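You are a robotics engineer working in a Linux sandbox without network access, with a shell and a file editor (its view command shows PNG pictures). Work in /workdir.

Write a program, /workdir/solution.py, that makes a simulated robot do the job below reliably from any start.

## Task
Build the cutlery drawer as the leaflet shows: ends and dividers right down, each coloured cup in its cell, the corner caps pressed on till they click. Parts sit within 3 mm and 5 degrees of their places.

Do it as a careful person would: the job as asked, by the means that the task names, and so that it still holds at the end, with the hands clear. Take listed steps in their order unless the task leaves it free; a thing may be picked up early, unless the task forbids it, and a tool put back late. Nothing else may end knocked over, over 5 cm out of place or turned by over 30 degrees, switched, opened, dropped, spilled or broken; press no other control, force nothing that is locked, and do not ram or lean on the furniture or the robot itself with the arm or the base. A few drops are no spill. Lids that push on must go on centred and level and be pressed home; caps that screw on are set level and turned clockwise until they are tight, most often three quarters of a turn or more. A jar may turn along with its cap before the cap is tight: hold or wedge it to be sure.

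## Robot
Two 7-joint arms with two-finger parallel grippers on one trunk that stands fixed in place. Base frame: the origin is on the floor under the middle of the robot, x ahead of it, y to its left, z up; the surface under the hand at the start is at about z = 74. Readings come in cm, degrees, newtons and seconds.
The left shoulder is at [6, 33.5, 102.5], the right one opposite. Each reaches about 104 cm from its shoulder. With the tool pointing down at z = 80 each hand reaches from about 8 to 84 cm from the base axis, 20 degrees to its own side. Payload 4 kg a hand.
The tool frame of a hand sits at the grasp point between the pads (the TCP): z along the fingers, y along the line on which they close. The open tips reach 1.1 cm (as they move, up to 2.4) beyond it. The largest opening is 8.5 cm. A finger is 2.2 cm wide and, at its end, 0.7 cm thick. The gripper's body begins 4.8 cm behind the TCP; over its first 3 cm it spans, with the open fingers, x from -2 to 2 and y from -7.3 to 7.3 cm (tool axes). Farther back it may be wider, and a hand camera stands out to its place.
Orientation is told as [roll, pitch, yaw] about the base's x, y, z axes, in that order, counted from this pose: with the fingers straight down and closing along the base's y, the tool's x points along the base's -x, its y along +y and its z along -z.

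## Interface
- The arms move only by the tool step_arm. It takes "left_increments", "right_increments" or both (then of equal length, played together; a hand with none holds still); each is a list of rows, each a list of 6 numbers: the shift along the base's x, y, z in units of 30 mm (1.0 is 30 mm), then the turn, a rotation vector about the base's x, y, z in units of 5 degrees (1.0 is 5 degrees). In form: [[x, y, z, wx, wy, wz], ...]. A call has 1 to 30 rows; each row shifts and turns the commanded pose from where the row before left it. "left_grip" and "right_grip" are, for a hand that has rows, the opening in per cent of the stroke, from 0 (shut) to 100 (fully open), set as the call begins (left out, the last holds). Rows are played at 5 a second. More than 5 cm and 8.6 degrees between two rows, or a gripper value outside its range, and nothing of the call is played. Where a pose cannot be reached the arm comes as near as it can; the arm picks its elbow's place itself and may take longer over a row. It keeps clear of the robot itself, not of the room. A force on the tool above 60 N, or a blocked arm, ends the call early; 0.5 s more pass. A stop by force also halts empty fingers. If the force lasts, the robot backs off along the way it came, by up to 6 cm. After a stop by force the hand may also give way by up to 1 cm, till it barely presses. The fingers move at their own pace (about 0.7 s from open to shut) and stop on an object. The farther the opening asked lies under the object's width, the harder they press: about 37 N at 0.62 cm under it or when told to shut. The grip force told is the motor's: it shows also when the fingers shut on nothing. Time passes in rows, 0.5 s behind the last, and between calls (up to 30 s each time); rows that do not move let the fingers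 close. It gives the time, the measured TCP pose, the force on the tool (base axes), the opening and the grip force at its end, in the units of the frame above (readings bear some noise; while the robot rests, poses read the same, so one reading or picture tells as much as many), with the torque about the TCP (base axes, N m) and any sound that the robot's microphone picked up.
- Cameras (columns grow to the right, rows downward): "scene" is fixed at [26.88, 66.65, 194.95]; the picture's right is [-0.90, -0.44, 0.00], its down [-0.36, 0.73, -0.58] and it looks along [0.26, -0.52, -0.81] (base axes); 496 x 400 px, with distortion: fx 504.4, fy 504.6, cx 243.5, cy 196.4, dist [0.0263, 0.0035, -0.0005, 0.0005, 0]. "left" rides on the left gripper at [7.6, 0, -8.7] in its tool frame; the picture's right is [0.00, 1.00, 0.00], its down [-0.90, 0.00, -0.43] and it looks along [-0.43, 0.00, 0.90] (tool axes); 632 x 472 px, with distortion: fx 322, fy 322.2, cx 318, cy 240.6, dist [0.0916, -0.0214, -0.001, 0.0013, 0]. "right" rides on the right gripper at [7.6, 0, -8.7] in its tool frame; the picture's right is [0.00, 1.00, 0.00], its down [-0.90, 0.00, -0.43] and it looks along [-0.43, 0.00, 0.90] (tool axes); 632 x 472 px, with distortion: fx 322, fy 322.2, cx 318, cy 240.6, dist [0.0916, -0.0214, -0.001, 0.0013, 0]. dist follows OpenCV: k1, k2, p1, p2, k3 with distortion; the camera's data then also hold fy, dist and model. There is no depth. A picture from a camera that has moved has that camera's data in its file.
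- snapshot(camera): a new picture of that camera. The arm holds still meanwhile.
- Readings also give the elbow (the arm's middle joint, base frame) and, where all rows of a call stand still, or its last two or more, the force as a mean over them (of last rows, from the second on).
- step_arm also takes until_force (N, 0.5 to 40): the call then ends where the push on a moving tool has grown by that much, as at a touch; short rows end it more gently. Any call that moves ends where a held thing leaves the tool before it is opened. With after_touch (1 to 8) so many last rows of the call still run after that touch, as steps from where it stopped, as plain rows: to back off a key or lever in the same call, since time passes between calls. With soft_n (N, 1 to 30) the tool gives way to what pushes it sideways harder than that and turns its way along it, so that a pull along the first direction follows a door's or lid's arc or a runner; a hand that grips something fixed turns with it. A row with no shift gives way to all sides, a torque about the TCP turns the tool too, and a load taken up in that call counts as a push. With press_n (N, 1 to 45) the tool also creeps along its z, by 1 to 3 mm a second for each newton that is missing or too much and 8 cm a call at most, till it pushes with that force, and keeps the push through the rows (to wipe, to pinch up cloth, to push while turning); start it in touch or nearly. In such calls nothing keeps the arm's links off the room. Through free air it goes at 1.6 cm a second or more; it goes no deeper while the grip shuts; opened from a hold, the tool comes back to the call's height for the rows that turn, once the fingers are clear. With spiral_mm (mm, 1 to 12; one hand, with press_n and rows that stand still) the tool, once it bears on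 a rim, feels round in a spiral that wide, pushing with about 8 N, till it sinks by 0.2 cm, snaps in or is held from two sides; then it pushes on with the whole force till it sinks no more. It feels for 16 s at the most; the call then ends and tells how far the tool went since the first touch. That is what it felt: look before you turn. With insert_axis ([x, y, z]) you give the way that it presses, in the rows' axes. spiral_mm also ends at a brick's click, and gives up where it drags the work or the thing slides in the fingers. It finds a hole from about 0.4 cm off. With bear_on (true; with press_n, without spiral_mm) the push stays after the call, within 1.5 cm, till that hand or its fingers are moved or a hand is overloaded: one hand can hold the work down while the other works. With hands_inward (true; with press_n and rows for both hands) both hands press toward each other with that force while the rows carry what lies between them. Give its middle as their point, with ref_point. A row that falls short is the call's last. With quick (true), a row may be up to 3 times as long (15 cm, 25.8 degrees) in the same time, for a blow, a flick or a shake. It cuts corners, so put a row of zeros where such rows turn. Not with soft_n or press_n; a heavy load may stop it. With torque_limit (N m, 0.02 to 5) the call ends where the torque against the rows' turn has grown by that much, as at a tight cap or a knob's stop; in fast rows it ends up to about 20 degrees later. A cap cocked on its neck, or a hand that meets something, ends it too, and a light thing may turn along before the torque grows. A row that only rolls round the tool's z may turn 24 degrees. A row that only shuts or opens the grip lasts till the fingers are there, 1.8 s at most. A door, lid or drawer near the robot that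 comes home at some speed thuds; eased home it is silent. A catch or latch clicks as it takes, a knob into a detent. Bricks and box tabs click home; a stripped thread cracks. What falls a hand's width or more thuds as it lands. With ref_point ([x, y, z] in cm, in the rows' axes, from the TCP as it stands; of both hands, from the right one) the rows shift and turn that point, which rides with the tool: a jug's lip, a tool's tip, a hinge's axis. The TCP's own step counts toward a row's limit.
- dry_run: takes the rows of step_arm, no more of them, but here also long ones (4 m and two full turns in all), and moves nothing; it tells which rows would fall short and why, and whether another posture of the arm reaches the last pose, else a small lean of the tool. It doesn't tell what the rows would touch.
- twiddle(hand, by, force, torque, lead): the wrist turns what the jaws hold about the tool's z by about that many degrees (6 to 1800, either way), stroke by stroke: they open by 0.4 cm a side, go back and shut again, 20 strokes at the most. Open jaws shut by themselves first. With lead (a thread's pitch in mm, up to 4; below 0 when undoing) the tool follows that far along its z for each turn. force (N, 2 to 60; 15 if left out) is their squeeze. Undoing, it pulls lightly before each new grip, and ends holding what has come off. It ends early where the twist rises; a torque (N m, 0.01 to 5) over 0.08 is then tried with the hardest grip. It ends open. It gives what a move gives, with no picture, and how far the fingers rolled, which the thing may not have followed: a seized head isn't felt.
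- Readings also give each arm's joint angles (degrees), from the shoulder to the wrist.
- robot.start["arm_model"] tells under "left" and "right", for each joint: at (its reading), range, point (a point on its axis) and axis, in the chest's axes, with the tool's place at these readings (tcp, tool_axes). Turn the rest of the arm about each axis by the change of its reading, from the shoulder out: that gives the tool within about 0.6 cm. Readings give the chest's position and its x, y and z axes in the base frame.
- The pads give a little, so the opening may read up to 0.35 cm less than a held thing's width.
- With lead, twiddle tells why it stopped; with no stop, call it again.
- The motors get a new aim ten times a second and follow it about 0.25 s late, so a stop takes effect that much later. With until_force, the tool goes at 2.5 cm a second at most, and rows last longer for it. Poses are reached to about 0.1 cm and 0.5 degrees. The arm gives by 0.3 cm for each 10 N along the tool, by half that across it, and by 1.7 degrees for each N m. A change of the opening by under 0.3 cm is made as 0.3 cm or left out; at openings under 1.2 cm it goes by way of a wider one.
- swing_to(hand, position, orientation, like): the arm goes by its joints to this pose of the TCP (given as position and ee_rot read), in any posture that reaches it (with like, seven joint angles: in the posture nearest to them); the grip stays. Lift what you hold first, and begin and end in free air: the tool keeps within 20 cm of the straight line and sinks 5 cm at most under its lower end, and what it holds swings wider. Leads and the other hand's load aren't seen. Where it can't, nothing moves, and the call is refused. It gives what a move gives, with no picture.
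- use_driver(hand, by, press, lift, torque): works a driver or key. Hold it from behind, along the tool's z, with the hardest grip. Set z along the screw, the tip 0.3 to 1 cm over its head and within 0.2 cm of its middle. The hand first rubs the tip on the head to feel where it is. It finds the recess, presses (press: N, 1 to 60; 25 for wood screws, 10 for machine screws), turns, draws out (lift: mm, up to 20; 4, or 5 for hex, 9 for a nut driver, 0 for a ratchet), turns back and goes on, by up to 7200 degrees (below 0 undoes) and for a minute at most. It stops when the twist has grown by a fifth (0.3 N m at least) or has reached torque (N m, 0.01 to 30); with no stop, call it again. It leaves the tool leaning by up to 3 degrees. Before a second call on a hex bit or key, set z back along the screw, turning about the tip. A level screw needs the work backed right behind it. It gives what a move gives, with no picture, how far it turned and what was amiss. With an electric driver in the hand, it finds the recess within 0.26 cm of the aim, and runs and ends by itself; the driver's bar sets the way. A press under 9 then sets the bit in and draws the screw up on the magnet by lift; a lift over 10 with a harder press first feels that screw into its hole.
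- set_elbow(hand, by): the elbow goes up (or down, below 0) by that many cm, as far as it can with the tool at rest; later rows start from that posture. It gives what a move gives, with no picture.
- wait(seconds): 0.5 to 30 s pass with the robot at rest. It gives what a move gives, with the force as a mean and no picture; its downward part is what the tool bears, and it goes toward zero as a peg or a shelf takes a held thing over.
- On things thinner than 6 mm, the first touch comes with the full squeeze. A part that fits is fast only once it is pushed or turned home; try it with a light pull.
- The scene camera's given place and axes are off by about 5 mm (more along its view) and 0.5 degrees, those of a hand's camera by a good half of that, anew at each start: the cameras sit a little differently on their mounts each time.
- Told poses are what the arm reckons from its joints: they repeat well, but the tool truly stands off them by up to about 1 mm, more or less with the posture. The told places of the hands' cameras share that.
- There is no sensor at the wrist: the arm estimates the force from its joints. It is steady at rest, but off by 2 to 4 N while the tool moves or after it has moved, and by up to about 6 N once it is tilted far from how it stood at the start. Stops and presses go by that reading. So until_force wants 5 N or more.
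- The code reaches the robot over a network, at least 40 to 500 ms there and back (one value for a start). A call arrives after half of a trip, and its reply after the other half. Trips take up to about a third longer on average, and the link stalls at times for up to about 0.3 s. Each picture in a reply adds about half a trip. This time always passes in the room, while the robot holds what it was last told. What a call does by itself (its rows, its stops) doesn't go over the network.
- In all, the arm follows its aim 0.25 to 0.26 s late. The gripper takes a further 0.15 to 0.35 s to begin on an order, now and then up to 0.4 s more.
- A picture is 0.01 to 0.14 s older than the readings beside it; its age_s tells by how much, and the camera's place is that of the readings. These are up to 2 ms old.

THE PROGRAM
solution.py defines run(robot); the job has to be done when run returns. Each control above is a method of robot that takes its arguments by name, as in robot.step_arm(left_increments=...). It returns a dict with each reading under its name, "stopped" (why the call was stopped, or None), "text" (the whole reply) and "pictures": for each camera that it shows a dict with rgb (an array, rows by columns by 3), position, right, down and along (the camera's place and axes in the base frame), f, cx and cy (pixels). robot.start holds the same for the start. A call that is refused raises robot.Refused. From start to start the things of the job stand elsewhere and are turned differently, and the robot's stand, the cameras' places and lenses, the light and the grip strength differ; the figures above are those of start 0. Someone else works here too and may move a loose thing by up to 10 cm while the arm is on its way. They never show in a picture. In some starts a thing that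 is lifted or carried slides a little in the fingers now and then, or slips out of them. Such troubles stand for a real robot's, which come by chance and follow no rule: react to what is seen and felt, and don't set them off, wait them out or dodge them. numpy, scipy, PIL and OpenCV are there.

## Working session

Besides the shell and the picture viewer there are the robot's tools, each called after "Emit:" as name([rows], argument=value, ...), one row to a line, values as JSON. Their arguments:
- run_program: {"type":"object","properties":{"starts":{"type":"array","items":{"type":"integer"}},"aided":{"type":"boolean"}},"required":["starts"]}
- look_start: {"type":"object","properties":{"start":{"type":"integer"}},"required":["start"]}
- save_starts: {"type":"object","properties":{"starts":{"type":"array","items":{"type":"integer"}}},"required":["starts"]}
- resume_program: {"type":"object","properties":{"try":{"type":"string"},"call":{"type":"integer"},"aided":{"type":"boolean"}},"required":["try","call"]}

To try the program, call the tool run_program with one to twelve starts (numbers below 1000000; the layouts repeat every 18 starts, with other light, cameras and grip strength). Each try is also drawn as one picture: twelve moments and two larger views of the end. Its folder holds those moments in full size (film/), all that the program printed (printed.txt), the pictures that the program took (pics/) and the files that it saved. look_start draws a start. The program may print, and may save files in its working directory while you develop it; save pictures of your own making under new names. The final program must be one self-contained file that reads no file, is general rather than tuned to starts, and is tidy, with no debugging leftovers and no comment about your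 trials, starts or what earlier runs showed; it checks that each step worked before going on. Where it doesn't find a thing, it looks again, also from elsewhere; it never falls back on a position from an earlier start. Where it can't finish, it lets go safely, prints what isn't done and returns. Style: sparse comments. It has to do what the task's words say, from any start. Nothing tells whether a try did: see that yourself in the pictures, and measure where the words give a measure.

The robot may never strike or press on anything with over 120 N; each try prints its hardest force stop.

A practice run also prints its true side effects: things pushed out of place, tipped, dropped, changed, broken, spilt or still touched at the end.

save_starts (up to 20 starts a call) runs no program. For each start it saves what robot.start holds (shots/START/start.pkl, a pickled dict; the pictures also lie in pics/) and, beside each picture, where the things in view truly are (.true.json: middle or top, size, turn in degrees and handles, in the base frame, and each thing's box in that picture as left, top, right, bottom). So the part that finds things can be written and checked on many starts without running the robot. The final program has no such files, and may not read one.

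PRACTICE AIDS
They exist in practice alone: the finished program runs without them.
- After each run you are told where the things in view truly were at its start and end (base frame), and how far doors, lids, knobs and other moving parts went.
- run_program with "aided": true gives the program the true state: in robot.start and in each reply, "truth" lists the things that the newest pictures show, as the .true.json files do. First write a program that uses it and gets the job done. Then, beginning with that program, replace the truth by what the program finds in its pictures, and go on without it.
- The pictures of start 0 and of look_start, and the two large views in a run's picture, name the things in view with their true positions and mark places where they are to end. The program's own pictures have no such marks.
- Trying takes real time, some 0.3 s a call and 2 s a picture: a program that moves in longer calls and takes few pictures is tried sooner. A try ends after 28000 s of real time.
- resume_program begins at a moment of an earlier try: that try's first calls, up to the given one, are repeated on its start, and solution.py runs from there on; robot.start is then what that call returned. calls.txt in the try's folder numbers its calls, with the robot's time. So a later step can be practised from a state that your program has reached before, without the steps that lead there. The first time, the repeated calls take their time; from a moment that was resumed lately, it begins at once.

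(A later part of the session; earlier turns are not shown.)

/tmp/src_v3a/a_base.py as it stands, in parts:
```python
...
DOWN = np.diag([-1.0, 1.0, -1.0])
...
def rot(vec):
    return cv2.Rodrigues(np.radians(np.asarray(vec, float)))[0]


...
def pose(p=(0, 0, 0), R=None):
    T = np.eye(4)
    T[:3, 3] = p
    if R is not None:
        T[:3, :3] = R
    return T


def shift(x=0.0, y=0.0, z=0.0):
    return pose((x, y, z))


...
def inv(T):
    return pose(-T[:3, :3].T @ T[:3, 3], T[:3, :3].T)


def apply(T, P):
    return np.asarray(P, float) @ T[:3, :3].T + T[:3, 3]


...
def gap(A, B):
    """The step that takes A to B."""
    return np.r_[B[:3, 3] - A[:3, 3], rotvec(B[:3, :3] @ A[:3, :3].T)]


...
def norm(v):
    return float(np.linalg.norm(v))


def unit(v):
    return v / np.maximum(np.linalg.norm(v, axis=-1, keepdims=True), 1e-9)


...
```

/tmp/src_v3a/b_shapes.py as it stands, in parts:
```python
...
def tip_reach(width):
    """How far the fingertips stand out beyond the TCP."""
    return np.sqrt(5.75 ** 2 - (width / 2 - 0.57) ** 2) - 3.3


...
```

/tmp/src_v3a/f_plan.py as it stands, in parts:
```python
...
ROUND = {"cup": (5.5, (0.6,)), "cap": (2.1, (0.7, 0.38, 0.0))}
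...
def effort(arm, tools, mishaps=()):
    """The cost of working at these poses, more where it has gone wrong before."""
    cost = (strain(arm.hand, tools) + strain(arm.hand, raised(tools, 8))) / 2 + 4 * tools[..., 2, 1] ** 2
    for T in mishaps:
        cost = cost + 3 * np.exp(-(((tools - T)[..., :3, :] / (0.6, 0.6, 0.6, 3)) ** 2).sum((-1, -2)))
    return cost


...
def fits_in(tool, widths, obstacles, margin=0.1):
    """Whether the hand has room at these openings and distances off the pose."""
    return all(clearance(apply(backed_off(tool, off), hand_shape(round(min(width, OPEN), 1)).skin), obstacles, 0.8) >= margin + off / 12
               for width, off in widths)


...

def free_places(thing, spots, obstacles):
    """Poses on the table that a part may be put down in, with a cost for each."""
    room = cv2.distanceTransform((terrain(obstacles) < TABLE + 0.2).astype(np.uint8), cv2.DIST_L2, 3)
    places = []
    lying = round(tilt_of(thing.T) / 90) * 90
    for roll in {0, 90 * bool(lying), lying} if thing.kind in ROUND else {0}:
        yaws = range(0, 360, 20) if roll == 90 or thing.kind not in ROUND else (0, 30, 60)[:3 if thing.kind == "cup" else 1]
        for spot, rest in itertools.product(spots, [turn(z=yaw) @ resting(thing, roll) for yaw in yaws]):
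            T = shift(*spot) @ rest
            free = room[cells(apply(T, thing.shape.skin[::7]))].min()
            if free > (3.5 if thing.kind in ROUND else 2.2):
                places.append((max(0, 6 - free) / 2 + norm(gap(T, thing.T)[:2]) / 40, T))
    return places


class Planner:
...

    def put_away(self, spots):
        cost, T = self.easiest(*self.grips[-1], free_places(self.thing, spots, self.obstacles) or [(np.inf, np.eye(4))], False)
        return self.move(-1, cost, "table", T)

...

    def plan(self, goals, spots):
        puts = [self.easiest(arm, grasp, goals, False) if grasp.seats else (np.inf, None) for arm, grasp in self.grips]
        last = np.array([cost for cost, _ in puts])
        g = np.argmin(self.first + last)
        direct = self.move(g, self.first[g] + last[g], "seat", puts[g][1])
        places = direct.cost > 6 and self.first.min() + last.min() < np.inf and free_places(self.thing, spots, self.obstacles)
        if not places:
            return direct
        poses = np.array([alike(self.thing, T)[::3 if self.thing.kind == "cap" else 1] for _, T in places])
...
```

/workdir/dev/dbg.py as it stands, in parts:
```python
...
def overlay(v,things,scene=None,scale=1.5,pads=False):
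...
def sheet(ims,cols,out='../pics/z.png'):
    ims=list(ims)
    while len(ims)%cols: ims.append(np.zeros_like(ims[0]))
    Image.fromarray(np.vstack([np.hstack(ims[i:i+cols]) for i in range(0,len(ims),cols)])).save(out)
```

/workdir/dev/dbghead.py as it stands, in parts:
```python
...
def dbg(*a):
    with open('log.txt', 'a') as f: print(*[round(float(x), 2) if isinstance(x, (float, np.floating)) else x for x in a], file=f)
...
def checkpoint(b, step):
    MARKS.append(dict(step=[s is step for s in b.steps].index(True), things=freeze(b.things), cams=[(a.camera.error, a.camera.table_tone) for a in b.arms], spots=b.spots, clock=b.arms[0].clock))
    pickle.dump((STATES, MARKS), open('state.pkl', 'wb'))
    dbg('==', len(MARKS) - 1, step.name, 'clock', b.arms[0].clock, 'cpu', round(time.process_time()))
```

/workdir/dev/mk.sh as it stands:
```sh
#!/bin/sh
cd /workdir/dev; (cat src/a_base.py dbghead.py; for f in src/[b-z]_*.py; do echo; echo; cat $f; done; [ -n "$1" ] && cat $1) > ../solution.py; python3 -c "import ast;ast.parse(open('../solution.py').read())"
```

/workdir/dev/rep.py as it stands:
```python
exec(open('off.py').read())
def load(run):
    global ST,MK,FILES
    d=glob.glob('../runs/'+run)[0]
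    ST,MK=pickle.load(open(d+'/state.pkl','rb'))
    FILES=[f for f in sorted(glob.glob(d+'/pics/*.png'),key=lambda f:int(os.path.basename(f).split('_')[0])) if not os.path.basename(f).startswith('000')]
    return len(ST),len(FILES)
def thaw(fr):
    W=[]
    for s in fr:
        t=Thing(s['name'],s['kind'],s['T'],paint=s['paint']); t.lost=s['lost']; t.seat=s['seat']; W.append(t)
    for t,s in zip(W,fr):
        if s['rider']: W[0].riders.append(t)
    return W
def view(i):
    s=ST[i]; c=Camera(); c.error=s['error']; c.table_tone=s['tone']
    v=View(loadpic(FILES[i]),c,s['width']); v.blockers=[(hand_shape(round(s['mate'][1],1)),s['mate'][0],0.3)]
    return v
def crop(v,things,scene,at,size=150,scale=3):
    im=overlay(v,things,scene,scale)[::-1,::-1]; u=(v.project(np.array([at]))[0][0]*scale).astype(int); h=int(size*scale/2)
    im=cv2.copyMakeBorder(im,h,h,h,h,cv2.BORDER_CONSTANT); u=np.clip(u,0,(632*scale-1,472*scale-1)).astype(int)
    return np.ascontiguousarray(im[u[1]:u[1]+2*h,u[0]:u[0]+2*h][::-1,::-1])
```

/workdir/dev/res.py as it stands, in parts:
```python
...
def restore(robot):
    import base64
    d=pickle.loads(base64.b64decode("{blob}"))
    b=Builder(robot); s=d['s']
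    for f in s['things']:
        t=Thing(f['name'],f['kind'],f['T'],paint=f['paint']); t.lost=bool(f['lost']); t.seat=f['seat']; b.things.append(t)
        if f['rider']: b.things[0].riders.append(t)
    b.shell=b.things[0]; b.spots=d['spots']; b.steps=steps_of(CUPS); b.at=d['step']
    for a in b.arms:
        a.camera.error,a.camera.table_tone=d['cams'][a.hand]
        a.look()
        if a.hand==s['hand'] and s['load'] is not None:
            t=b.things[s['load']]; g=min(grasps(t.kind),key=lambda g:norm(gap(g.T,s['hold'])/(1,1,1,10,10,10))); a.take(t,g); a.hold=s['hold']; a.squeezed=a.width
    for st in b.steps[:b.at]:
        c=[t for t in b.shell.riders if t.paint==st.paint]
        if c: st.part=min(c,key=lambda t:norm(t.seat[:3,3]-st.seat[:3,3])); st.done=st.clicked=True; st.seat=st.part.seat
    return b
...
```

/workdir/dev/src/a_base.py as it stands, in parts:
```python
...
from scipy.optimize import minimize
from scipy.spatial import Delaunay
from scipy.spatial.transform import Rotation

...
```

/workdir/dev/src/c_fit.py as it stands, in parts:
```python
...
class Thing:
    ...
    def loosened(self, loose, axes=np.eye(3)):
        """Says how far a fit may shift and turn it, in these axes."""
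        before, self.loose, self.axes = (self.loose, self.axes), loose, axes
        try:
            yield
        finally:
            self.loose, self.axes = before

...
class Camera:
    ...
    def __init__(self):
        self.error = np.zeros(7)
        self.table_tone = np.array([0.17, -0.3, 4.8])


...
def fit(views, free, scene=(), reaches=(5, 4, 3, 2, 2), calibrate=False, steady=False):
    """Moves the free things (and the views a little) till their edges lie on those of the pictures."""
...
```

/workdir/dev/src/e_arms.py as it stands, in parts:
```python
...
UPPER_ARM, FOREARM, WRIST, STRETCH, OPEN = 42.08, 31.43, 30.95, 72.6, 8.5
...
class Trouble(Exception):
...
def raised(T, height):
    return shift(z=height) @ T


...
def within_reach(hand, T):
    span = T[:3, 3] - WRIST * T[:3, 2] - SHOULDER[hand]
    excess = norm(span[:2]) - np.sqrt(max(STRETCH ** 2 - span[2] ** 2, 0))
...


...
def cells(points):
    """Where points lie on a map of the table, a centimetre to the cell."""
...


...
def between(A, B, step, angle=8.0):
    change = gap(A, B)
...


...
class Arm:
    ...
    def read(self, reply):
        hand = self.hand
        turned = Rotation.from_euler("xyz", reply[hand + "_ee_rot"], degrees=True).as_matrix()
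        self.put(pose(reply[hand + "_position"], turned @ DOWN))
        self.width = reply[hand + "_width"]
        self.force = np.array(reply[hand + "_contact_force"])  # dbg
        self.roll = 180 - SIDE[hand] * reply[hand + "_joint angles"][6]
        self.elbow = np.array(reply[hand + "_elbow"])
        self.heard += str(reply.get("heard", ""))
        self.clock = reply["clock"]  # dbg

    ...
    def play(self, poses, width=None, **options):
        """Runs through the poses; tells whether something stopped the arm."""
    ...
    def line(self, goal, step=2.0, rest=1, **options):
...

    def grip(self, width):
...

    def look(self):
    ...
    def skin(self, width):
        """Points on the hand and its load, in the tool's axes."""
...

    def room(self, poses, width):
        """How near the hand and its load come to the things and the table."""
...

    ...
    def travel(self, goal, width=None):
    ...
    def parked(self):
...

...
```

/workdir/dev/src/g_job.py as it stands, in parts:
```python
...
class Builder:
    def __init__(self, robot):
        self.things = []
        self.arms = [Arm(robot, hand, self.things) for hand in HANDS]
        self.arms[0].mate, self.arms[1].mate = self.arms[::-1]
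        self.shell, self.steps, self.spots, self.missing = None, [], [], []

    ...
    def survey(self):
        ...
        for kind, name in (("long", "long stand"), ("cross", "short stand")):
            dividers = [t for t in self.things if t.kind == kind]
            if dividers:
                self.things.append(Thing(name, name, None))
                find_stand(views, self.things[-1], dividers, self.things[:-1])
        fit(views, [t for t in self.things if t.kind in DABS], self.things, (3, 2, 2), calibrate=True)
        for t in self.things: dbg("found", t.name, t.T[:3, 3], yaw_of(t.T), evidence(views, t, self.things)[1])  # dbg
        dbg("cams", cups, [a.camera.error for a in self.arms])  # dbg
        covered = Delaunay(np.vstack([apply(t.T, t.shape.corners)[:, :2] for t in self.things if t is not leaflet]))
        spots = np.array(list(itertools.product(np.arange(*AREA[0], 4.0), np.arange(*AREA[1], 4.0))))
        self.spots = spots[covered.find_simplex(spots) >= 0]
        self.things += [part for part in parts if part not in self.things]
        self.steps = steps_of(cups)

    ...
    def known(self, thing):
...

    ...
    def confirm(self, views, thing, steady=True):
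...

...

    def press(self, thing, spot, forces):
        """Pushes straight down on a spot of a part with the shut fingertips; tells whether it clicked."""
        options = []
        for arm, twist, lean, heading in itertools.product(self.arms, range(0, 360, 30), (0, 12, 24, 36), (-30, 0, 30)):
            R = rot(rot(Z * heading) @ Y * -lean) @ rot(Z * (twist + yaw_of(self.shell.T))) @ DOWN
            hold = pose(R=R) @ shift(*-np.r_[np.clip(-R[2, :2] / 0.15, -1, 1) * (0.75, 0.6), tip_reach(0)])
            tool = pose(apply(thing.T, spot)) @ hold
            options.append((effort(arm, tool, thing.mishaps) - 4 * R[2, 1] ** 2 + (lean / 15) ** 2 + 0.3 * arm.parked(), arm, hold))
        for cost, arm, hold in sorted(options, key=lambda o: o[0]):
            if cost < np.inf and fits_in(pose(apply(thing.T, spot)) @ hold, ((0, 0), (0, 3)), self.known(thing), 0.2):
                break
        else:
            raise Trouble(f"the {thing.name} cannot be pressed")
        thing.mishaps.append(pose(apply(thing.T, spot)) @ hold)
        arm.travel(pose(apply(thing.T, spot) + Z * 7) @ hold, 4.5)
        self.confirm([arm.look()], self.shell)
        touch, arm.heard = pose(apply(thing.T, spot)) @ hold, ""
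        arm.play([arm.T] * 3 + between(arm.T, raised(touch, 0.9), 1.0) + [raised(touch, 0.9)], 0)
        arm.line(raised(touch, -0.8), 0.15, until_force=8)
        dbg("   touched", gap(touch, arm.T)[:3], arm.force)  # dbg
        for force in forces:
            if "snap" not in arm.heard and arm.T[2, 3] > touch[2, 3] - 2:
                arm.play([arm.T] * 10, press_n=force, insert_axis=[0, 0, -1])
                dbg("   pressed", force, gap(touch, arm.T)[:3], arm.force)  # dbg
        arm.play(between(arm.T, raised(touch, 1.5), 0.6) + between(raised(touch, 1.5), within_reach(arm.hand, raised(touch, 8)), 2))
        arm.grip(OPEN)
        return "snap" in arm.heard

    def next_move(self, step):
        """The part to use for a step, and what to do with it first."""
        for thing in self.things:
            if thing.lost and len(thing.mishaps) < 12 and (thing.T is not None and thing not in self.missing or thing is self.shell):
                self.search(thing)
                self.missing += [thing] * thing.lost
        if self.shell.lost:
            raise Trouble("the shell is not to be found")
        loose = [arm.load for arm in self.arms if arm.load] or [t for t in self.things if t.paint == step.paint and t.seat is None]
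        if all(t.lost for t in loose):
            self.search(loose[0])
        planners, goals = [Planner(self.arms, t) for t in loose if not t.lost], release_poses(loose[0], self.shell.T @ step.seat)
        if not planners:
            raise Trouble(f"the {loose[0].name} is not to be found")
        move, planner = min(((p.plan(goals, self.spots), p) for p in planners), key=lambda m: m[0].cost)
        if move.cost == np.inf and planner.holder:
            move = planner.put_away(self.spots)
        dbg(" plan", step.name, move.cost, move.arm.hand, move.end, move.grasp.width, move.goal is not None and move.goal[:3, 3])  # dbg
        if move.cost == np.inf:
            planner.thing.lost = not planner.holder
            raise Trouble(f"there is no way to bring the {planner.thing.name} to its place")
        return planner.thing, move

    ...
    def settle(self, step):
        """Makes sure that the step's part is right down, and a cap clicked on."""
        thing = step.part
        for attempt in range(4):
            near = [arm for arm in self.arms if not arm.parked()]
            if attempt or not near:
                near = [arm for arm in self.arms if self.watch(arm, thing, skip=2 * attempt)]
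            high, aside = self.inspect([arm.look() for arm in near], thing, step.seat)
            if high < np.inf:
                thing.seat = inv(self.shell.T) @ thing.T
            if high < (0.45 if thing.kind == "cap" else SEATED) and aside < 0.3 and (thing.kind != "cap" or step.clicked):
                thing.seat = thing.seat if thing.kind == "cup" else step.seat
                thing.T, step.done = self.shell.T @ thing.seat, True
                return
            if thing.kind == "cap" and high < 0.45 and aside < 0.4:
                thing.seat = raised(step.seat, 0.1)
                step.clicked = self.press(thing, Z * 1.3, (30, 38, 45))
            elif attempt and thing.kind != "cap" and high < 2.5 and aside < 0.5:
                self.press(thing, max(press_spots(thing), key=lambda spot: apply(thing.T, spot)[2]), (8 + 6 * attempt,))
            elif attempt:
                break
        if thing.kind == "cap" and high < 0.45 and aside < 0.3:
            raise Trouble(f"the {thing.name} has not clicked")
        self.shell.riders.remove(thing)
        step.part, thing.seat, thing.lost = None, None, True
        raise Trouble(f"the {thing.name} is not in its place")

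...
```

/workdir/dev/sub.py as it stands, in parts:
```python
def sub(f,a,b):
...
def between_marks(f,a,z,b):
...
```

```bash
cd /workdir/dev; cat > ed3.py <<'E'
from sub import *
between_marks(G,'    def press(self','    def next_move(','''    def bear_on(self, arm, touch, forces):
        """Pushes down at a pose, harder each time, till there is a click or the tips slide; gives the push."""
        arm.play([arm.T] * 3 + between(arm.T, raised(touch, 0.9), 1.0) + [raised(touch, 0.9)], 0)
        idle = arm.force
        arm.line(raised(touch, -0.8), 0.15, until_force=8)
        dbg("   touched", gap(touch, arm.T)[:3], arm.force)  # dbg
        for force in forces:
            slid = gap(touch, arm.T)
            if "snap" in arm.heard or norm(slid[:2]) > 0.4 or slid[2] < -2.5 or arm.play([arm.T] * 8, press_n=force, insert_axis=[0, 0, -1]):
                break
            dbg("   pressed", force, gap(touch, arm.T)[:3], arm.force)  # dbg
        push = idle - arm.force
        arm.line(raised(arm.T, 1.8), 0.6)
        return push

    def press(self, thing, spot, forces):
        """Pushes down on a spot of a part with the shut fingertips; tells whether it clicked."""
        options = []
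        for arm, twist, lean, heading in itertools.product(self.arms, range(0, 360, 90), (0, 12, 18, 24, 32), range(-45, 46, 15)):
            R = rot(Z * heading) @ rot(Y * -lean) @ rot(Z * twist) @ DOWN
            hold = pose(R=R) @ shift(*-np.r_[np.clip(-R[2, :2] / 0.15, -1, 1) * (0.95, 0.6), tip_reach(0)])
            tool = pose(apply(thing.T, spot)) @ hold
            options.append((effort(arm, tool, thing.mishaps) - 4 * R[2, 1] ** 2 + lean / 10 + 0.3 * arm.parked(), arm, hold))
        for cost, arm, hold in sorted(options, key=lambda o: o[0]):
            if cost < np.inf and fits_in(pose(apply(thing.T, spot)) @ hold, ((0, 0), (0, 3)), self.known(thing), 0.2):
                break
        else:
            raise Trouble(f"the {thing.name} cannot be pressed")
        thing.mishaps.append(pose(apply(thing.T, spot)) @ hold)
        arm.travel(pose(apply(thing.T, spot) + Z * 7) @ hold, 4.5)
        self.confirm([arm.look()], self.shell)
        touch, arm.heard = pose(apply(thing.T, spot)) @ hold, ""
        if thing.kind == "cap" and hold[2, 2] > -0.99:
            # a tip's edge tilts the cap unless the arm's slanting push is aimed through the pin
            push = self.bear_on(arm, shift(*-0.4 * unit(hold[:2, 2])) @ touch, (15,))
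            slant = push[:2] / max(-push[2], 10)
            touch = shift(*-unit(slant) * min(norm(slant), 0.55)) @ touch
            dbg("   slant", slant)  # dbg
        if "snap" not in arm.heard:
            self.bear_on(arm, touch, forces)
        arm.line(within_reach(arm.hand, raised(touch, 8)))
        arm.grip(OPEN)
        return "snap" in arm.heard

''')
sub(G,'Z * 1.3, (30, 38, 45))','Z * 1.3, (24, 31, 38, 45))')
sub(E,'''self.force = np.array(reply[hand + "_contact_force"])  # dbg''','''self.force = np.array(reply[hand + "_contact_force"])''')
between_marks(G,'        covered = Delaunay(','        self.things += [part for part in parts if part not in','''        corners = np.vstack([apply(t.T, t.shape.corners) for t in self.things if t is not leaflet])
        cv2.fillConvexPoly(self.table, cv2.convexHull(np.int32(np.c_[cells(corners)[::-1]])), 1)
''')
sub(G,'self.shell, self.steps, self.spots, self.missing = None, [], [], []','self.shell, self.steps, self.missing = None, [], []\n        self.table = np.zeros((230, 230), np.uint8)')
s=open(G).read().replace('self.spots','self.table'); open(G,'w').write(s)
sub(A,'from scipy.spatial import Delaunay\n','')
sub(F,'''def free_places(thing, spots, obstacles):
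    """Poses on the table that a part may be put down in, with a cost for each."""
''','''def free_places(thing, table, obstacles):
    """Poses on the known part of the table that a part may be put down in, with a cost for each."""
    spots = np.argwhere(table[::4, ::4]) * 4.0 - 100
''')
sub(F,'''            free = room[cells(apply(T, thing.shape.skin[::7]))].min()
            if free > (3.5 if thing.kind in ROUND else 2.2):''','''            under = cells(apply(T, thing.shape.skin[::7]))
            free = room[under].min()
            if free > (3.5 if thing.kind in ROUND else 2.2) and table[under].mean() > 0.9:''')
s=open(F).read().replace('self.thing, spots,','self.thing, table,').replace('(self, spots)','(self, table)').replace('goals, spots)','goals, table)'); open(F,'w').write(s)
sub('dbghead.py','spots=b.spots','spots=b.table')
sub('res.py',"b.spots=d['spots']","b.table=d['spots']")
E
python3 ed3.py; grep -n "spots" src/f_plan.py src/g_job.py t12.py; ./mk.sh
```

```text
src/f_plan.py:102:    spots = np.argwhere(table[::4, ::4]) * 4.0 - 100
src/f_plan.py:108:        for spot, rest in itertools.product(spots, [turn(z=yaw) @ resting(thing, roll) for yaw in yaws]):
src/g_job.py:41:def press_spots(thing):
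src/g_job.py:439:                self.press(thing, max(press_spots(thing), key=lambda spot: apply(thing.T, spot)[2]), (8 + 6 * attempt,))
t12.py:4:def spots_of(W):
t12.py:6:    spots=np.stack(np.meshgrid(np.arange(18,102,4.),np.arange(-74,66,4.)),-1).reshape(-1,2); return spots[hull.find_simplex(spots)>=0]
t12.py:7:def chain(arms,t,seat,spots):
t12.py:11:        m=Planner(arms,t).plan(release_poses(t,seat),spots)
t12.py:27:    print(f[10:-4],t.name,round(tilt_of(t.T)),apply(t.T,t.shape.middle).round(),chain([FA(h,W) for h in HANDS],t,W[0].T@seat,spots_of(W)),'t',round(time.time()-t0,1),flush=True)
t12.py:31:    arms=[FA(h,W) for h in HANDS]; shell=W[0]; left=list(W); out=[]; spots=spots_of(W)
t12.py:36:        out.append(paint[:3]+chain(arms,t,shell.T@seat,spots)); t.T=shell.T@seat; left.remove(t)
```

Emit:
run_program(starts=[44,47])

```text
start 44: the program ran to its end; ended at 1388 s after 756 calls; force stops 0; side effects: none; picture: runs/030_start44/film.png
truly, at the start (base frame, cm): drawer shell middle [57.1, -8.0, 78.1], turned -92.0 degrees; drawer back middle [54.9, -33.4, 77.3], turned -92.0 degrees; cutlery drawer front middle [56.1, 21.1, 78.6], turned -104.0 degrees; cross divider middle [58.4, -38.5, 77.2], turned -8.0 degrees; long divider middle [33.3, -5.5, 77.2], turned -92.0 degrees; cross divider middle [57.8, -42.9, 77.2], turned -8.0 degrees; long divider middle [37.8, -5.7, 77.2], turned -92.0 degrees; drawer cup middle [50.2, 44.7, 77.3], turned 117.0 degrees; drawer cup middle [61.6, 33.1, 77.3], turned -82.0 degrees; drawer cup middle [40.6, 33.9, 77.3], turned -116.0 degrees; corner cap middle [40.4, 23.7, 74.6], turned -152.0 degrees; corner cap middle [30.2, 19.7, 74.6], turned 170.0 degrees; corner cap middle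 [34.1, -34.6, 74.6], turned 43.0 degrees; corner cap middle [41.6, -43.6, 74.6], turned -22.0 degrees; short stand middle [58.1, -40.7, 75.0], turned -8.0 degrees; long stand middle [35.6, -5.6, 75.0], turned -92.0 degrees
truly, at the end (base frame, cm): drawer shell middle [57.2, -8.0, 78.1], turned -92.0 degrees; drawer back middle [56.6, -26.6, 78.1], turned 88.0 degrees; cutlery drawer front middle [57.9, 13.5, 79.4], turned -92.0 degrees; cross divider middle [57.0, -13.5, 77.5], turned -2.0 degrees; long divider middle [60.4, -8.1, 77.5], turned -92.0 degrees; cross divider middle [56.8, -19.9, 77.6], turned -2.0 degrees; long divider middle [54.0, -7.9, 77.5], turned -92.0 degrees; drawer cup middle [50.3, -22.8, 78.1], turned 87.0 degrees; drawer cup middle [56.7, -23.1, 78.1], turned -91.0 degrees; drawer cup middle [63.2, -23.2, 78.1], turned -92.0 degrees; corner cap middle [46.5, -26.2, 82.2], turned -39.0 degrees; corner cap middle [66.7, -26.9, 82.2], turned 78.0 degrees; corner cap middle [67.9, 10.3, 82.2], turned 14.0 degrees; corner cap middle [47.7, 11.0, 82.2], turned 56.0 degrees
Trying again with the back: the back slipped out.
Trying again with a long divider: the long divider slipped out.
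Trying again with a long divider: the long divider does not go in.
Trying again with a long divider: the long divider does not go in.

start 47: the program ran to its end; ended at 1022 s after 548 calls; force stops 0; side effects: none; picture: runs/030_start47/film.png
truly, at the start (base frame, cm): drawer shell middle [76.8, -1.5, 78.1], turned -100.0 degrees; drawer back middle [77.1, -27.5, 77.3], turned -92.0 degrees; cutlery drawer front middle [75.2, 30.3, 78.6], turned -89.0 degrees; cross divider middle [70.1, -35.3, 77.2], turned -27.0 degrees; long divider middle [50.7, -1.4, 77.2], turned -95.0 degrees; cross divider middle [68.0, -39.3, 77.2], turned -27.0 degrees; long divider middle [55.1, -1.8, 77.2], turned -95.0 degrees; drawer cup middle [69.1, 46.1, 77.3], turned -72.0 degrees; drawer cup middle [79.9, 41.3, 77.3], turned -104.0 degrees; drawer cup middle [57.0, 39.3, 77.3], turned 37.0 degrees; corner cap middle [50.8, 27.4, 74.6], turned -22.0 degrees; corner cap middle [56.9, 28.0, 74.6], turned 153.0 degrees; corner cap middle [53.8, -24.0, 74.6], turned -8.0 degrees; corner cap middle [54.4, -42.3, 74.6], turned 85.0 degrees; long stand middle [52.9, -1.6, 75.0], turned -95.0 degrees; short stand middle [69.0, -37.3, 75.0], turned -27.0 degrees
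truly, at the end (base frame, cm): drawer shell middle [76.9, -1.5, 78.1], turned -100.0 degrees; drawer back middle [73.8, -19.9, 78.1], turned 80.0 degrees; cutlery drawer front middle [80.5, 19.7, 79.4], turned -100.0 degrees; cross divider middle [74.9, -13.3, 77.5], turned -10.0 degrees; long divider middle [80.0, -2.1, 77.5], turned -100.0 degrees; cross divider middle [76.0, -7.0, 77.5], turned -10.0 degrees; long divider middle [73.7, -1.0, 77.5], turned -100.0 degrees; drawer cup middle [68.1, -15.3, 78.1], turned -10.0 degrees; drawer cup middle [74.4, -16.4, 78.1], turned 170.0 degrees; drawer cup middle [80.7, -17.5, 78.1], turned -10.0 degrees; corner cap middle [89.9, 15.1, 82.2], turned -153.0 degrees; corner cap middle [63.8, -18.2, 82.2], turned 31.0 degrees; corner cap middle [70.0, 18.5, 82.2], turned 25.0 degrees
```

```bash
cd /workdir/dev; grep -n "==\|plan\|!!\|search\|down\|cannot\|miss\|short\|dropped" ../runs/030_start44/log.txt | cut -c1-170; echo; grep -n "corner cap clock" ../runs/030_start47/log.txt | head -1; sed -n '/== 9 /,$p' ../runs/030_start47/log.txt | grep -v "seen\|round\|gripped" | cut -c1-150
```

```text
17:found short stand [ 58.12 -40.73  74.  ] 172.13 0.6
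19:== 0 the back clock 57.9 cpu 32
20: plan the back 3.9 right seat 1.2 [ 56.42 -26.57  74.83]
26:    dropped at [ 54.86 -33.47  81.87]
27:!! the back slipped out
28:== 1 the back clock 106.2 cpu 33
29:   search 16 5 back 0.92 [ 54.78 -33.43  77.31] -92.23 179.92
30: plan the back 6.39 right table 1.2 [ 44. -36.  74.]
36:   down [ 0.01 -0.04 -0.06  0.07  0.12 -0.03]
37: plan the back 0.1 right seat 1.2 [ 56.42 -26.57  74.83]
59:== 2 the front clock 249.1 cpu 53
60: plan the front 0.0 left seat 1.6 [57.79 10.7  74.83]
82:== 3 a cross divider clock 303.4 cpu 61
83: plan a cross divider 0.0 right seat 0.6 [ 56.75 -19.87  74.85]
105:== 4 a cross divider clock 357.6 cpu 69
106: plan a cross divider 0.0 right seat 0.6 [ 57.   -13.42  74.8 ]
129:== 5 a long divider clock 411.3 cpu 78
130: plan a long divider 0.01 right seat 0.6 [60.43 -7.99 74.8 ]
136:    dropped at [39.94 -5.74 81.97]
137:!! the long divider slipped out
138:== 6 a long divider clock 439.4 cpu 82
139:   search 84 6 long divider 0.87 [37.84 -5.69 77.27] -92.25 0.24
140: plan a long divider 0.1 right seat 0.6 [60.43 -7.99 74.8 ]
223:!! the long divider does not go in
224:== 7 a long divider clock 636.2 cpu 149
225: plan a long divider 2.32 right seat 0.6 [60.42 -8.08 74.85]
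305:!! the long divider does not go in
306:== 8 a long divider clock 748.0 cpu 184
307: plan a long divider 1.82 right seat 0.6 [60.41 -8.11 74.81]
328:== 9 a long divider clock 791.9 cpu 197
329: plan a long divider 0.0 left seat 0.6 [53.99 -7.9  74.8 ]
354:== 10 the teal cup clock 855.0 cpu 210
355: plan the teal cup 0.52 right seat 5.6 [ 63.1  -23.2   77.01]
374:== 11 the yellow cup clock 911.5 cpu 218
375: plan the yellow cup 1.2 left seat 5.6 [ 56.74 -23.01  77.05]
394:== 12 the red cup clock 969.3 cpu 228
395: plan the red cup 0.52 left seat 5.6 [ 50.29 -22.85  77.03]
400:    cannot follow right 0 0 0
401:    cannot follow right 0 0 1
402:    cannot follow right 4 0 0
403:    cannot follow right 0 10 0
404:    cannot follow right 4 8 1
405:    cannot follow right 9 0 0
406:    cannot follow right 5 10 0
407:    cannot follow right 9 0 1
408:    cannot follow right 15 0 0
409:    cannot follow right 11 12 1
424:== 13 a corner cap clock 1029.3 cpu 238
425: plan a corner cap 0.0 right seat 2.1 [ 66.67 -26.88  81.64]
447:== 14 a corner cap clock 1115.1 cpu 249
448: plan a corner cap 0.0 right seat 2.1 [ 46.46 -26.27  81.62]
479:== 15 a corner cap clock 1208.5 cpu 263
480: plan a corner cap 0.32 left seat 2.1 [67.78 10.33 81.59]
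503:== 16 a corner cap clock 1287.4 cpu 273
504: plan a corner cap 0.13 right seat 2.1 [47.67 10.99 81.55]

238:== 9 a corner cap clock 658.5 cpu 128
== 9 a corner cap clock 658.5 cpu 128
 plan a corner cap 1.17 right seat 2.1 [ 83.65 -21.59  81.55]
   in hand 0.43 [-0.01 -0.01 -0.04 -0.03 -0.08  0.  ] [ 0.1   0.05  0.04  0.04  0.03 -0.08]
   at 2.59 2.59 0.02 [ 0.01 -0.02 -2.59  0.08  0.04  0.16]
   in hand 0.57 [ 0.    0.    0.01  0.03 -0.08 -0.  ] [ 0.1   0.07  0.03  0.06  0.03 -0.08]
   at 1.46 1.46 0.05 [-0.04 -0.04 -1.46  0.04  0.07  0.16]
    right 709.0 stopped in row 15 (right hand): force  [-2.5 -0.8  1.8] 2.07
   cap at (np.float64(0.024442361165796456), np.float64(0.024442361165796456), np.float64(0.06137944510737043))
   inspect corner cap 0.87 0.03 0.01 [-0.01 -0.01  0.03 -0.37 -0.39 -0.  ]
   touched [ 0.09  0.06 -0.12] [-3.2 -0.4  7.7]
   pressed 15 [ 0.09  0.04 -0.15] [-7.1 -1.  14.9]
   slant [0.4 0.1]
   touched [ 0.11  0.02 -0.09] [-3.8 -0.6  6.9]
   pressed 24 [ 0.1  -0.01 -0.19] [-12.6  -2.6  23.6]
    right 738.3 None snap [-17.3  -3.5  31. ] 0.0
   pressed 31 [ 0.11 -0.04 -0.29] [-17.3  -3.5  31. ]
   inspect corner cap 0.82 0.06 0.02 [-0.01  0.02  0.06 -0.16  0.16  0.  ]
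== 10 a corner cap clock 755.5 cpu 138
 plan a corner cap 0.0 right seat 2.1 [ 63.74 -18.29  81.62]
   in hand 0.92 [-0.08  0.05 -0.03 -0.17  0.21  0.  ] [ 0.03  0.1   0.06  0.01 -0.11  0.  ]
   at 2.77 2.77 0.16 [ 0.16  0.03 -2.77  0.34 -0.21  0.61]
   in hand 0.84 [ 0.   -0.01  0.03  0.12 -0.28 -0.  ] [ 0.02  0.08  0.05  0.01 -0.13  0.05]
   at 1.37 1.37 0.0 [-0.   -0.   -1.37 -0.11  0.4  -0.42]
    right 796.2 stopped in row 12 (right hand): force  [ 0.   0.1 -2.1] 2.07
   cap at (np.float64(0.28948661477059545), np.float64(0.28948661477059545), np.float64(0.0524784919052423))
   inspect corner cap 0.8 0.05 0.02 [-0.02  0.01  0.05 -0.92 -0.79  0.01]
    right 811.5 stopped in row 11 (right hand): force  [-0.9 -0.8  2.8] 0.0
   touched [0.05 0.02 0.05] [-0.9 -0.8  2.8]
    right 813.7 None snap [-8.7 -2.4 24.9] 0.0
   pressed 24 [ 0.06  0.02 -0.12] [-8.7 -2.4 24.9]
   inspect corner cap 0.83 0.07 0.01 [-0.01  0.01  0.07  0.37 -0.07  0.  ]
== 11 a corner cap clock 835.2 cpu 148
 plan a corner cap 11.53 left seat 2.1 [89.82 15.15 81.94]
   in hand 0.79 [ 0.04 -0.05 -0.11  0.61  0.1   0.  ] [-0.07 -0.11 -0.04 -0.12  0.02  0.04]
   at 2.22 2.22 0.08 [-0.06  0.06 -2.22 -1.09  0.06  0.15]
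   in hand 0.63 [-0.03  0.07  0.04 -0.43 -0.12  0.  ] [-0.01 -0.2  -0.13 -0.09  0.02 -0.02]
   at 1.08 1.08 0.2 [ 0.14 -0.13 -1.08  0.76 -0.19  0.03]
   in hand 0.65 [-0.01  0.04  0.03  0.15  0.02  0.  ] [ 0.   -0.2  -0.13 -0.09  0.03 -0.03]
   at 0.93 0.93 0.05 [ 0.04 -0.04 -0.93 -0.07 -0.08  0.02]
    left 882.7 stopped in row 13 (left hand): force  [-1.7  1.1  0. ] 2.07
   cap at (np.float64(0.06282106454683856), np.float64(0.06282106454683856), np.float64(0.19938269237446693))
   inspect corner cap 0.83 0.04 0.03 [ 0.02 -0.02  0.04 -0.07 -0.03  0.  ]
    left 901.8 stopped in row 13 (left hand): force  [-1.5  1.3  0. ] 0.0
   touched [0.07 0.03 0.02] [-1.5  1.3  0. ]
   pressed 15 [ 0.09  0.01 -0.05] [-7.7  2.9 14.3]
   slant [ 0.55 -0.1 ]
    left 910.1 stopped in row 13 (left hand): force  [-0.6  2.  -0.5] 0.0
   touched [ 0.06 -0.01  0.03] [-0.6  2.  -0.5]
   pressed 24 [ 0.04  0.04 -0.1 ] [-12.4   4.3  23.4]
    left 914.4 None snap [-17.9   5.9  30.5] 0.0
   pressed 31 [ 0.    0.01 -0.21] [-17.9   5.9  30.5]
   inspect corner cap 0.71 0.05 0.01 [ 0.01 -0.01  0.05 -0.05  0.65 -0.01]
== 12 a corner cap clock 927.3 cpu 158
 plan a corner cap 2.62 right seat 2.1 [69.97 18.46 81.5 ]
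   in hand 0.94 [-0.01  0.01 -0.04 -0.68  0.47 -0.  ] [ 0.08  0.13  0.07  0.11  0.02 -0.08]
   at 2.7 2.7 0.1 [ 0.06  0.08 -2.7   1.06 -1.02  0.04]
   in hand 0.81 [-0.02 -0.    0.01 -0.12 -0.39  0.01] [ 0.07  0.12  0.07  0.04  0.02 -0.06]
   at 1.34 1.34 0.06 [ 0.05 -0.01 -1.34  0.37  0.43 -0.04]
    right 972.4 stopped in row 15 (right hand): force  [-1.3 -1.4  1.2] 2.04
   cap at (np.float64(0.08740866850942552), np.float64(0.08740866850942552), np.float64(0.07882324533228995))
   inspect corner cap 0.93 0.0 0.03 [ 0.01  0.03  0.   -0.7   0.75 -0.01]
    left 996.1 stopped in row 12 (left hand): force  [ 1.1 -2.   1.4] 0.0
   touched [0.04 0.01 0.09] [ 1.1 -2.   1.4]
    left 998.2 None snap [-8.  -0.4 24. ] 0.0
   pressed 24 [ 0.02  0.03 -0.07] [-8.  -0.4 24. ]
   inspect corner cap 0.93 0.06 0.01 [ 0.    0.01  0.06 -0.45 -0.07 -0.01]
```

View /workdir/runs/030_start47/film.png

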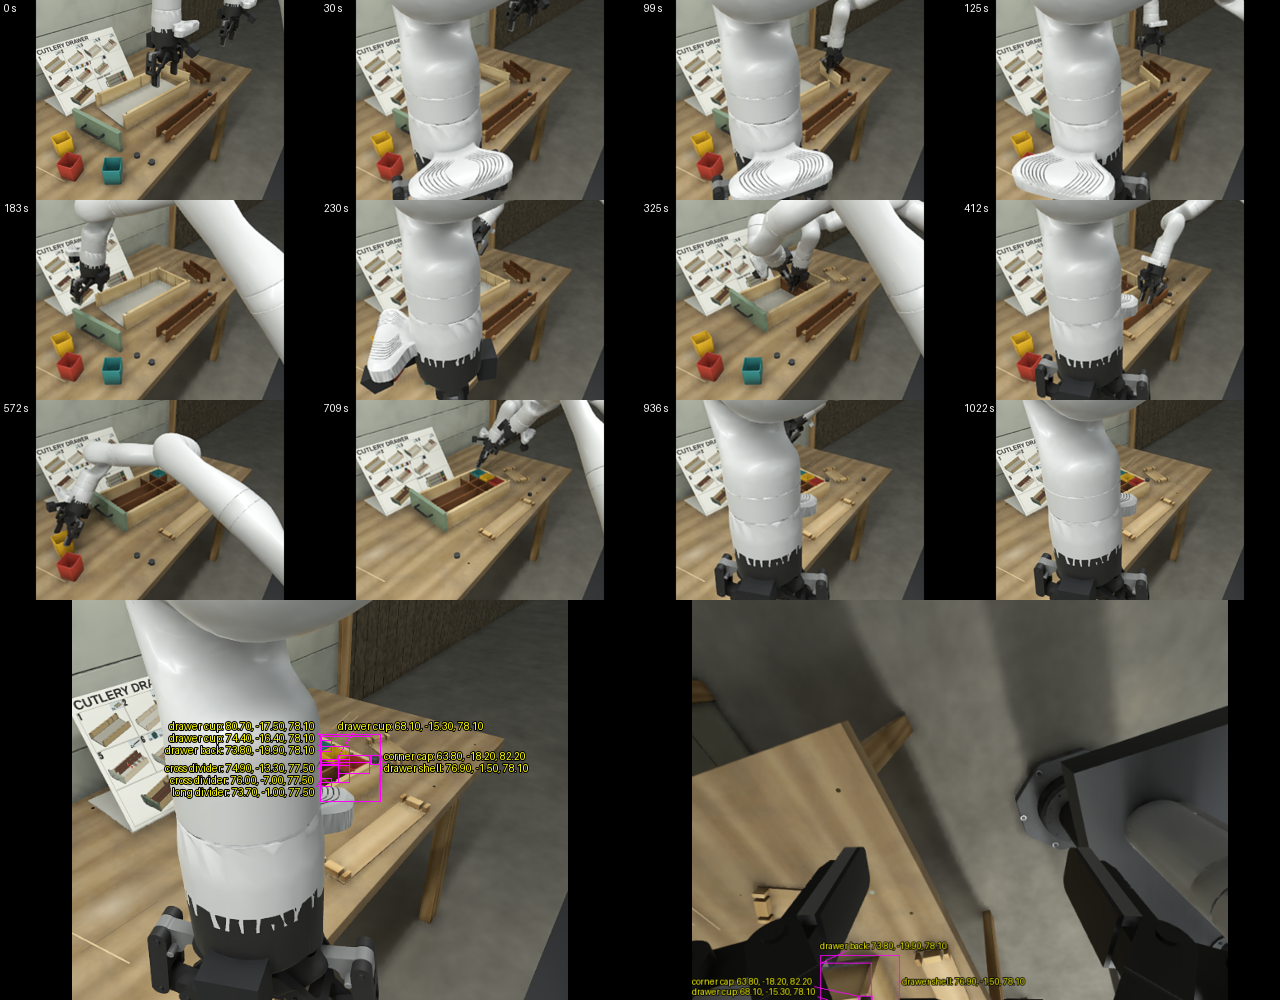

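```bash
cd /workdir/dev; sed -n 145,185p ../runs/030_start44/log.txt | cut -c1-150; sed -n 312,352p ../runs/030_start44/log.txt | grep -v seen | cut -c1-150
```

```text
   seen 88 shell [57.24 -7.97 74.03] -91.74 0.96
   in hand 0.83 [ 0.06  0.41 -0.04 -0.07 -0.5  -0.05] [ 0.04 -0.18  0.06 -0.07 -0.01 -0.02]
   at 8.92 8.71 0.35 [-0.01 -0.35 -8.81 -0.3   0.62  0.08]
   seen 90 shell [57.26 -7.92 74.02] -91.74 0.96
   in hand 0.75 [ 0.01  0.28  0.01  0.06 -0.01  0.02] [ 0.06 -0.13  0.05 -0.05 -0.01 -0.03]
   at 7.66 7.37 0.33 [-0.04 -0.33 -7.52  0.45 -0.08  0.01]
   seen 92 shell [57.23 -7.94 74.04] -91.73 0.96
   in hand 0.82 [-0.02 -0.31 -0.01 -0.05  0.06 -0.01] [ 0.04 -0.15  0.07 -0.07  0.   -0.02]
   at 7.51 7.38 0.26 [ 0.01  0.26 -7.45 -0.2  -0.19  0.03]
   seen 94 shell [57.21 -7.95 74.05] -91.74 0.96
   in hand 0.81 [ 0.01 -0.08 -0.   -0.01 -0.12 -0.02] [ 0.02 -0.16  0.09 -0.07  0.01 -0.03]
   at 7.61 7.49 0.16 [ 0.01  0.15 -7.55 -0.19 -0.09  0.04]
   seen 96 shell [57.23 -7.94 74.01] -91.68 0.95
   in hand 0.83 [ 0.    0.27 -0.02 -0.28  0.07  0.01] [ 0.04 -0.16  0.04 -0.08  0.02  0.07]
   at 6.15 5.65 0.39 [-0.03 -0.39 -5.9   0.79  0.43  0.01]
   seen 98 shell [57.22 -7.94 74.04] -91.71 0.95
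   in hand 0.77 [-0.01 -0.38  0.03  0.01 -0.03  0.03] [ 0.04 -0.15  0.07 -0.08  0.01  0.03]
   at 7.05 6.8 0.47 [ 0.05  0.45 -6.92 -0.39 -0.3  -0.26]
   seen 100 shell [57.24 -7.94 74.06] -91.75 0.96
   in hand 0.79 [ 0.    0.22 -0.    0.02  0.08 -0.01] [ 0.06 -0.15  0.09 -0.05 -0.01 -0.01]
   at 7.54 7.49 0.28 [ 0.04 -0.25 -7.51 -0.08  0.   -0.27]
   seen 102 shell [57.22 -7.97 74.02] -91.76 0.96
   in hand 0.8 [-0.01 -0.04 -0.01 -0.01  0.08 -0.  ] [ 0.04 -0.18  0.05 -0.05 -0.   -0.02]
   at 7.57 7.52 0.14 [-0.06  0.04 -7.54 -0.08 -0.07  0.23]
   seen 104 shell [57.22 -7.96 74.03] -91.7 0.95
   in hand 0.78 [-0.02 -0.45 -0.   -1.95  0.15  0.03] [ 0.04 -0.17  0.06 -0.08  0.02  0.05]
   at 6.6 5.1 0.4 [ 0.03  0.38 -5.85  2.34 -0.21  0.18]
   seen 106 shell [57.22 -7.96 74.04] -91.74 0.96
   in hand 0.82 [ 0.03  0.37  0.03  0.02 -0.24 -0.01] [ 0.03 -0.17  0.07 -0.06 -0.01  0.  ]
   at 7.54 7.29 0.28 [-0.04 -0.24 -7.41 -0.39  0.1  -0.31]
   seen 108 shell [57.22 -7.96 74.05] -91.74 0.96
   in hand 0.79 [-0.02 -0.03 -0.01  0.01  0.18 -0.  ] [ 0.04 -0.17  0.08 -0.06 -0.01  0.  ]
   at 7.55 7.52 0.05 [ 0.03  0.01 -7.54  0.05 -0.03  0.07]
   seen 110 shell [57.24 -7.93 74.03] -91.7 0.95
   in hand 0.81 [ 0.02  0.29 -0.02 -0.74 -0.16 -0.02] [ 0.05 -0.15  0.05 -0.07 -0.01  0.09]
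   at 6.29 5.48 0.43 [-0.03 -0.42 -5.88  1.26  0.21  0.05]
   seen 112 shell [57.22 -7.97 74.02] -91.78 0.95
   in hand 0.79 [-0.03 -0.43  0.01 -0.    0.14 -0.  ] [ 0.04 -0.17  0.05 -0.03 -0.01  0.02]
   at 7.27 6.88 0.56 [ 0.01  0.55 -7.07 -0.61  0.06  0.25]
   seen 114 shell [57.22 -7.98 74.04] -91.78 0.96
   in hand 0.73 [ 0.01  0.26  0.01  0.02 -0.01  0.01] [ 0.04 -0.18  0.07 -0.03 -0.01  0.02]
   in hand 0.86 [-0.01  0.03  0.    0.01  0.06 -0.02] [ 0.01 -0.17  0.02 -0.01 -0.01  0.08]
   at 7.5 7.42 0.02 [-0.   -0.02 -7.46  0.11 -0.24 -0.02]
   in hand 0.88 [-0.01 -0.04  0.01 -0.05  0.04 -0.02] [ 0.05 -0.16  0.02 -0.05  0.    0.1 ]
   at 5.9 5.83 0.04 [ 0.    0.03 -5.86  0.12  0.46  0.06]
   in hand 0.92 [-0.01  0.07  0.02  0.03  0.13  0.03] [ 0.01 -0.13  0.06 -0.06  0.01  0.04]
   at 3.14 2.98 0.1 [-0.05 -0.06 -3.06 -0.24 -0.05 -0.08]
   in hand 0.89 [ 0.01  0.01 -0.03 -0.03 -0.04  0.09] [ 0.02 -0.01  0.02 -0.05  0.01  0.04]
   at 1.79 1.6 0.08 [ 0.02  0.07 -1.69  0.29 -0.19  0.06]
   in hand 0.61 [-0.01 -0.   -0.29 -1.18 -0.02  0.1 ] [-0.03 -0.    0.07 -0.06 -0.03  0.05]
   at -0.01 -0.8 0.1 [-0.07  0.05  0.4   1.24  0.08 -0.08]
   inspect long divider 0.95 0.05 0.18 [ 0.17 -0.01  0.01 -0.13 -1.86  0.  ]
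== 9 a long divider clock 791.9 cpu 197
 plan a long divider 0.0 left seat 0.6 [53.99 -7.9  74.8 ]
   round [-0.    0.04  0.03 -0.02 -0.03  0.12]
   gripped 0.59 0.6
   in hand 0.91 [ 0.05 -0.05 -0.02  0.07 -0.68 -0.09] [ 0.03  0.02 -0.07  0.02 -0.05 -0.1 ]
   at 8.9 8.86 0.04 [-0.01  0.03 -8.88 -0.04  0.7  -0.03]
   in hand 0.95 [-0.02  0.02  0.03  0.03  0.19  0.03] [ 0.01  0.03 -0.06  0.01 -0.06 -0.07]
   at 7.56 7.53 0.02 [-0.   -0.02 -7.54  0.04 -0.12 -0.05]
   in hand 0.96 [-0.07 -0.   -0.   -0.    0.78 -0.05] [-0.01  0.04 -0.06  0.05 -0.11 -0.08]
   at 5.76 5.71 0.1 [ 0.1   0.   -5.73  0.03 -0.94 -0.01]
   in hand 0.98 [ 0.05  0.01  0.   -0.14 -0.54  0.06] [ 0.01  0.03 -0.03 -0.03 -0.01 -0.04]
   at 3.14 3.1 0.08 [-0.06  0.   -3.12  0.06  0.38 -0.06]
   in hand 0.91 [ 0.03  0.02  0.   -0.05 -0.29 -0.  ] [ 0.02  0.01 -0.03 -0.   -0.03 -0.03]
   at 1.62 1.54 0.08 [-0.07  0.01 -1.58  0.14  0.73 -0.03]
   in hand 0.98 [ 0.01 -0.    0.    0.03 -0.09 -0.01] [ 0.02  0.01 -0.03 -0.01 -0.03 -0.05]
   at 0.0 -0.04 0.06 [-0.03  0.01  0.02 -0.07  0.1  -0.08]
```

```bash
cd /workdir/dev; cat > r2.py <<'E'
exec(open('rep.py').read())
run=sys.argv[1]; load(run); ims=[]
for i in eval(sys.argv[2]):
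    W=thaw(ST[i+2]['things']); vs=[view(i),view(i+1)]
    t=W[ST[i]['load']]; t.T=vs[0].tool@inv(ST[i+2]['hold'])
    fit(vs[1:],[],W)
    with W[0].loosened((0.001,)*6),t.loosened((0.001,)*6): vs[1].sway=(0.1,0.1); fit(vs[1:],[W[0]],W)
    for v in vs[1:]: ims.append(np.ascontiguousarray(overlay(v,[t,W[0]],W,2.0)))
sheet(ims,1)
E
python3 r2.py 030_start44 "[89,95]"
```

```text
(no output)
```

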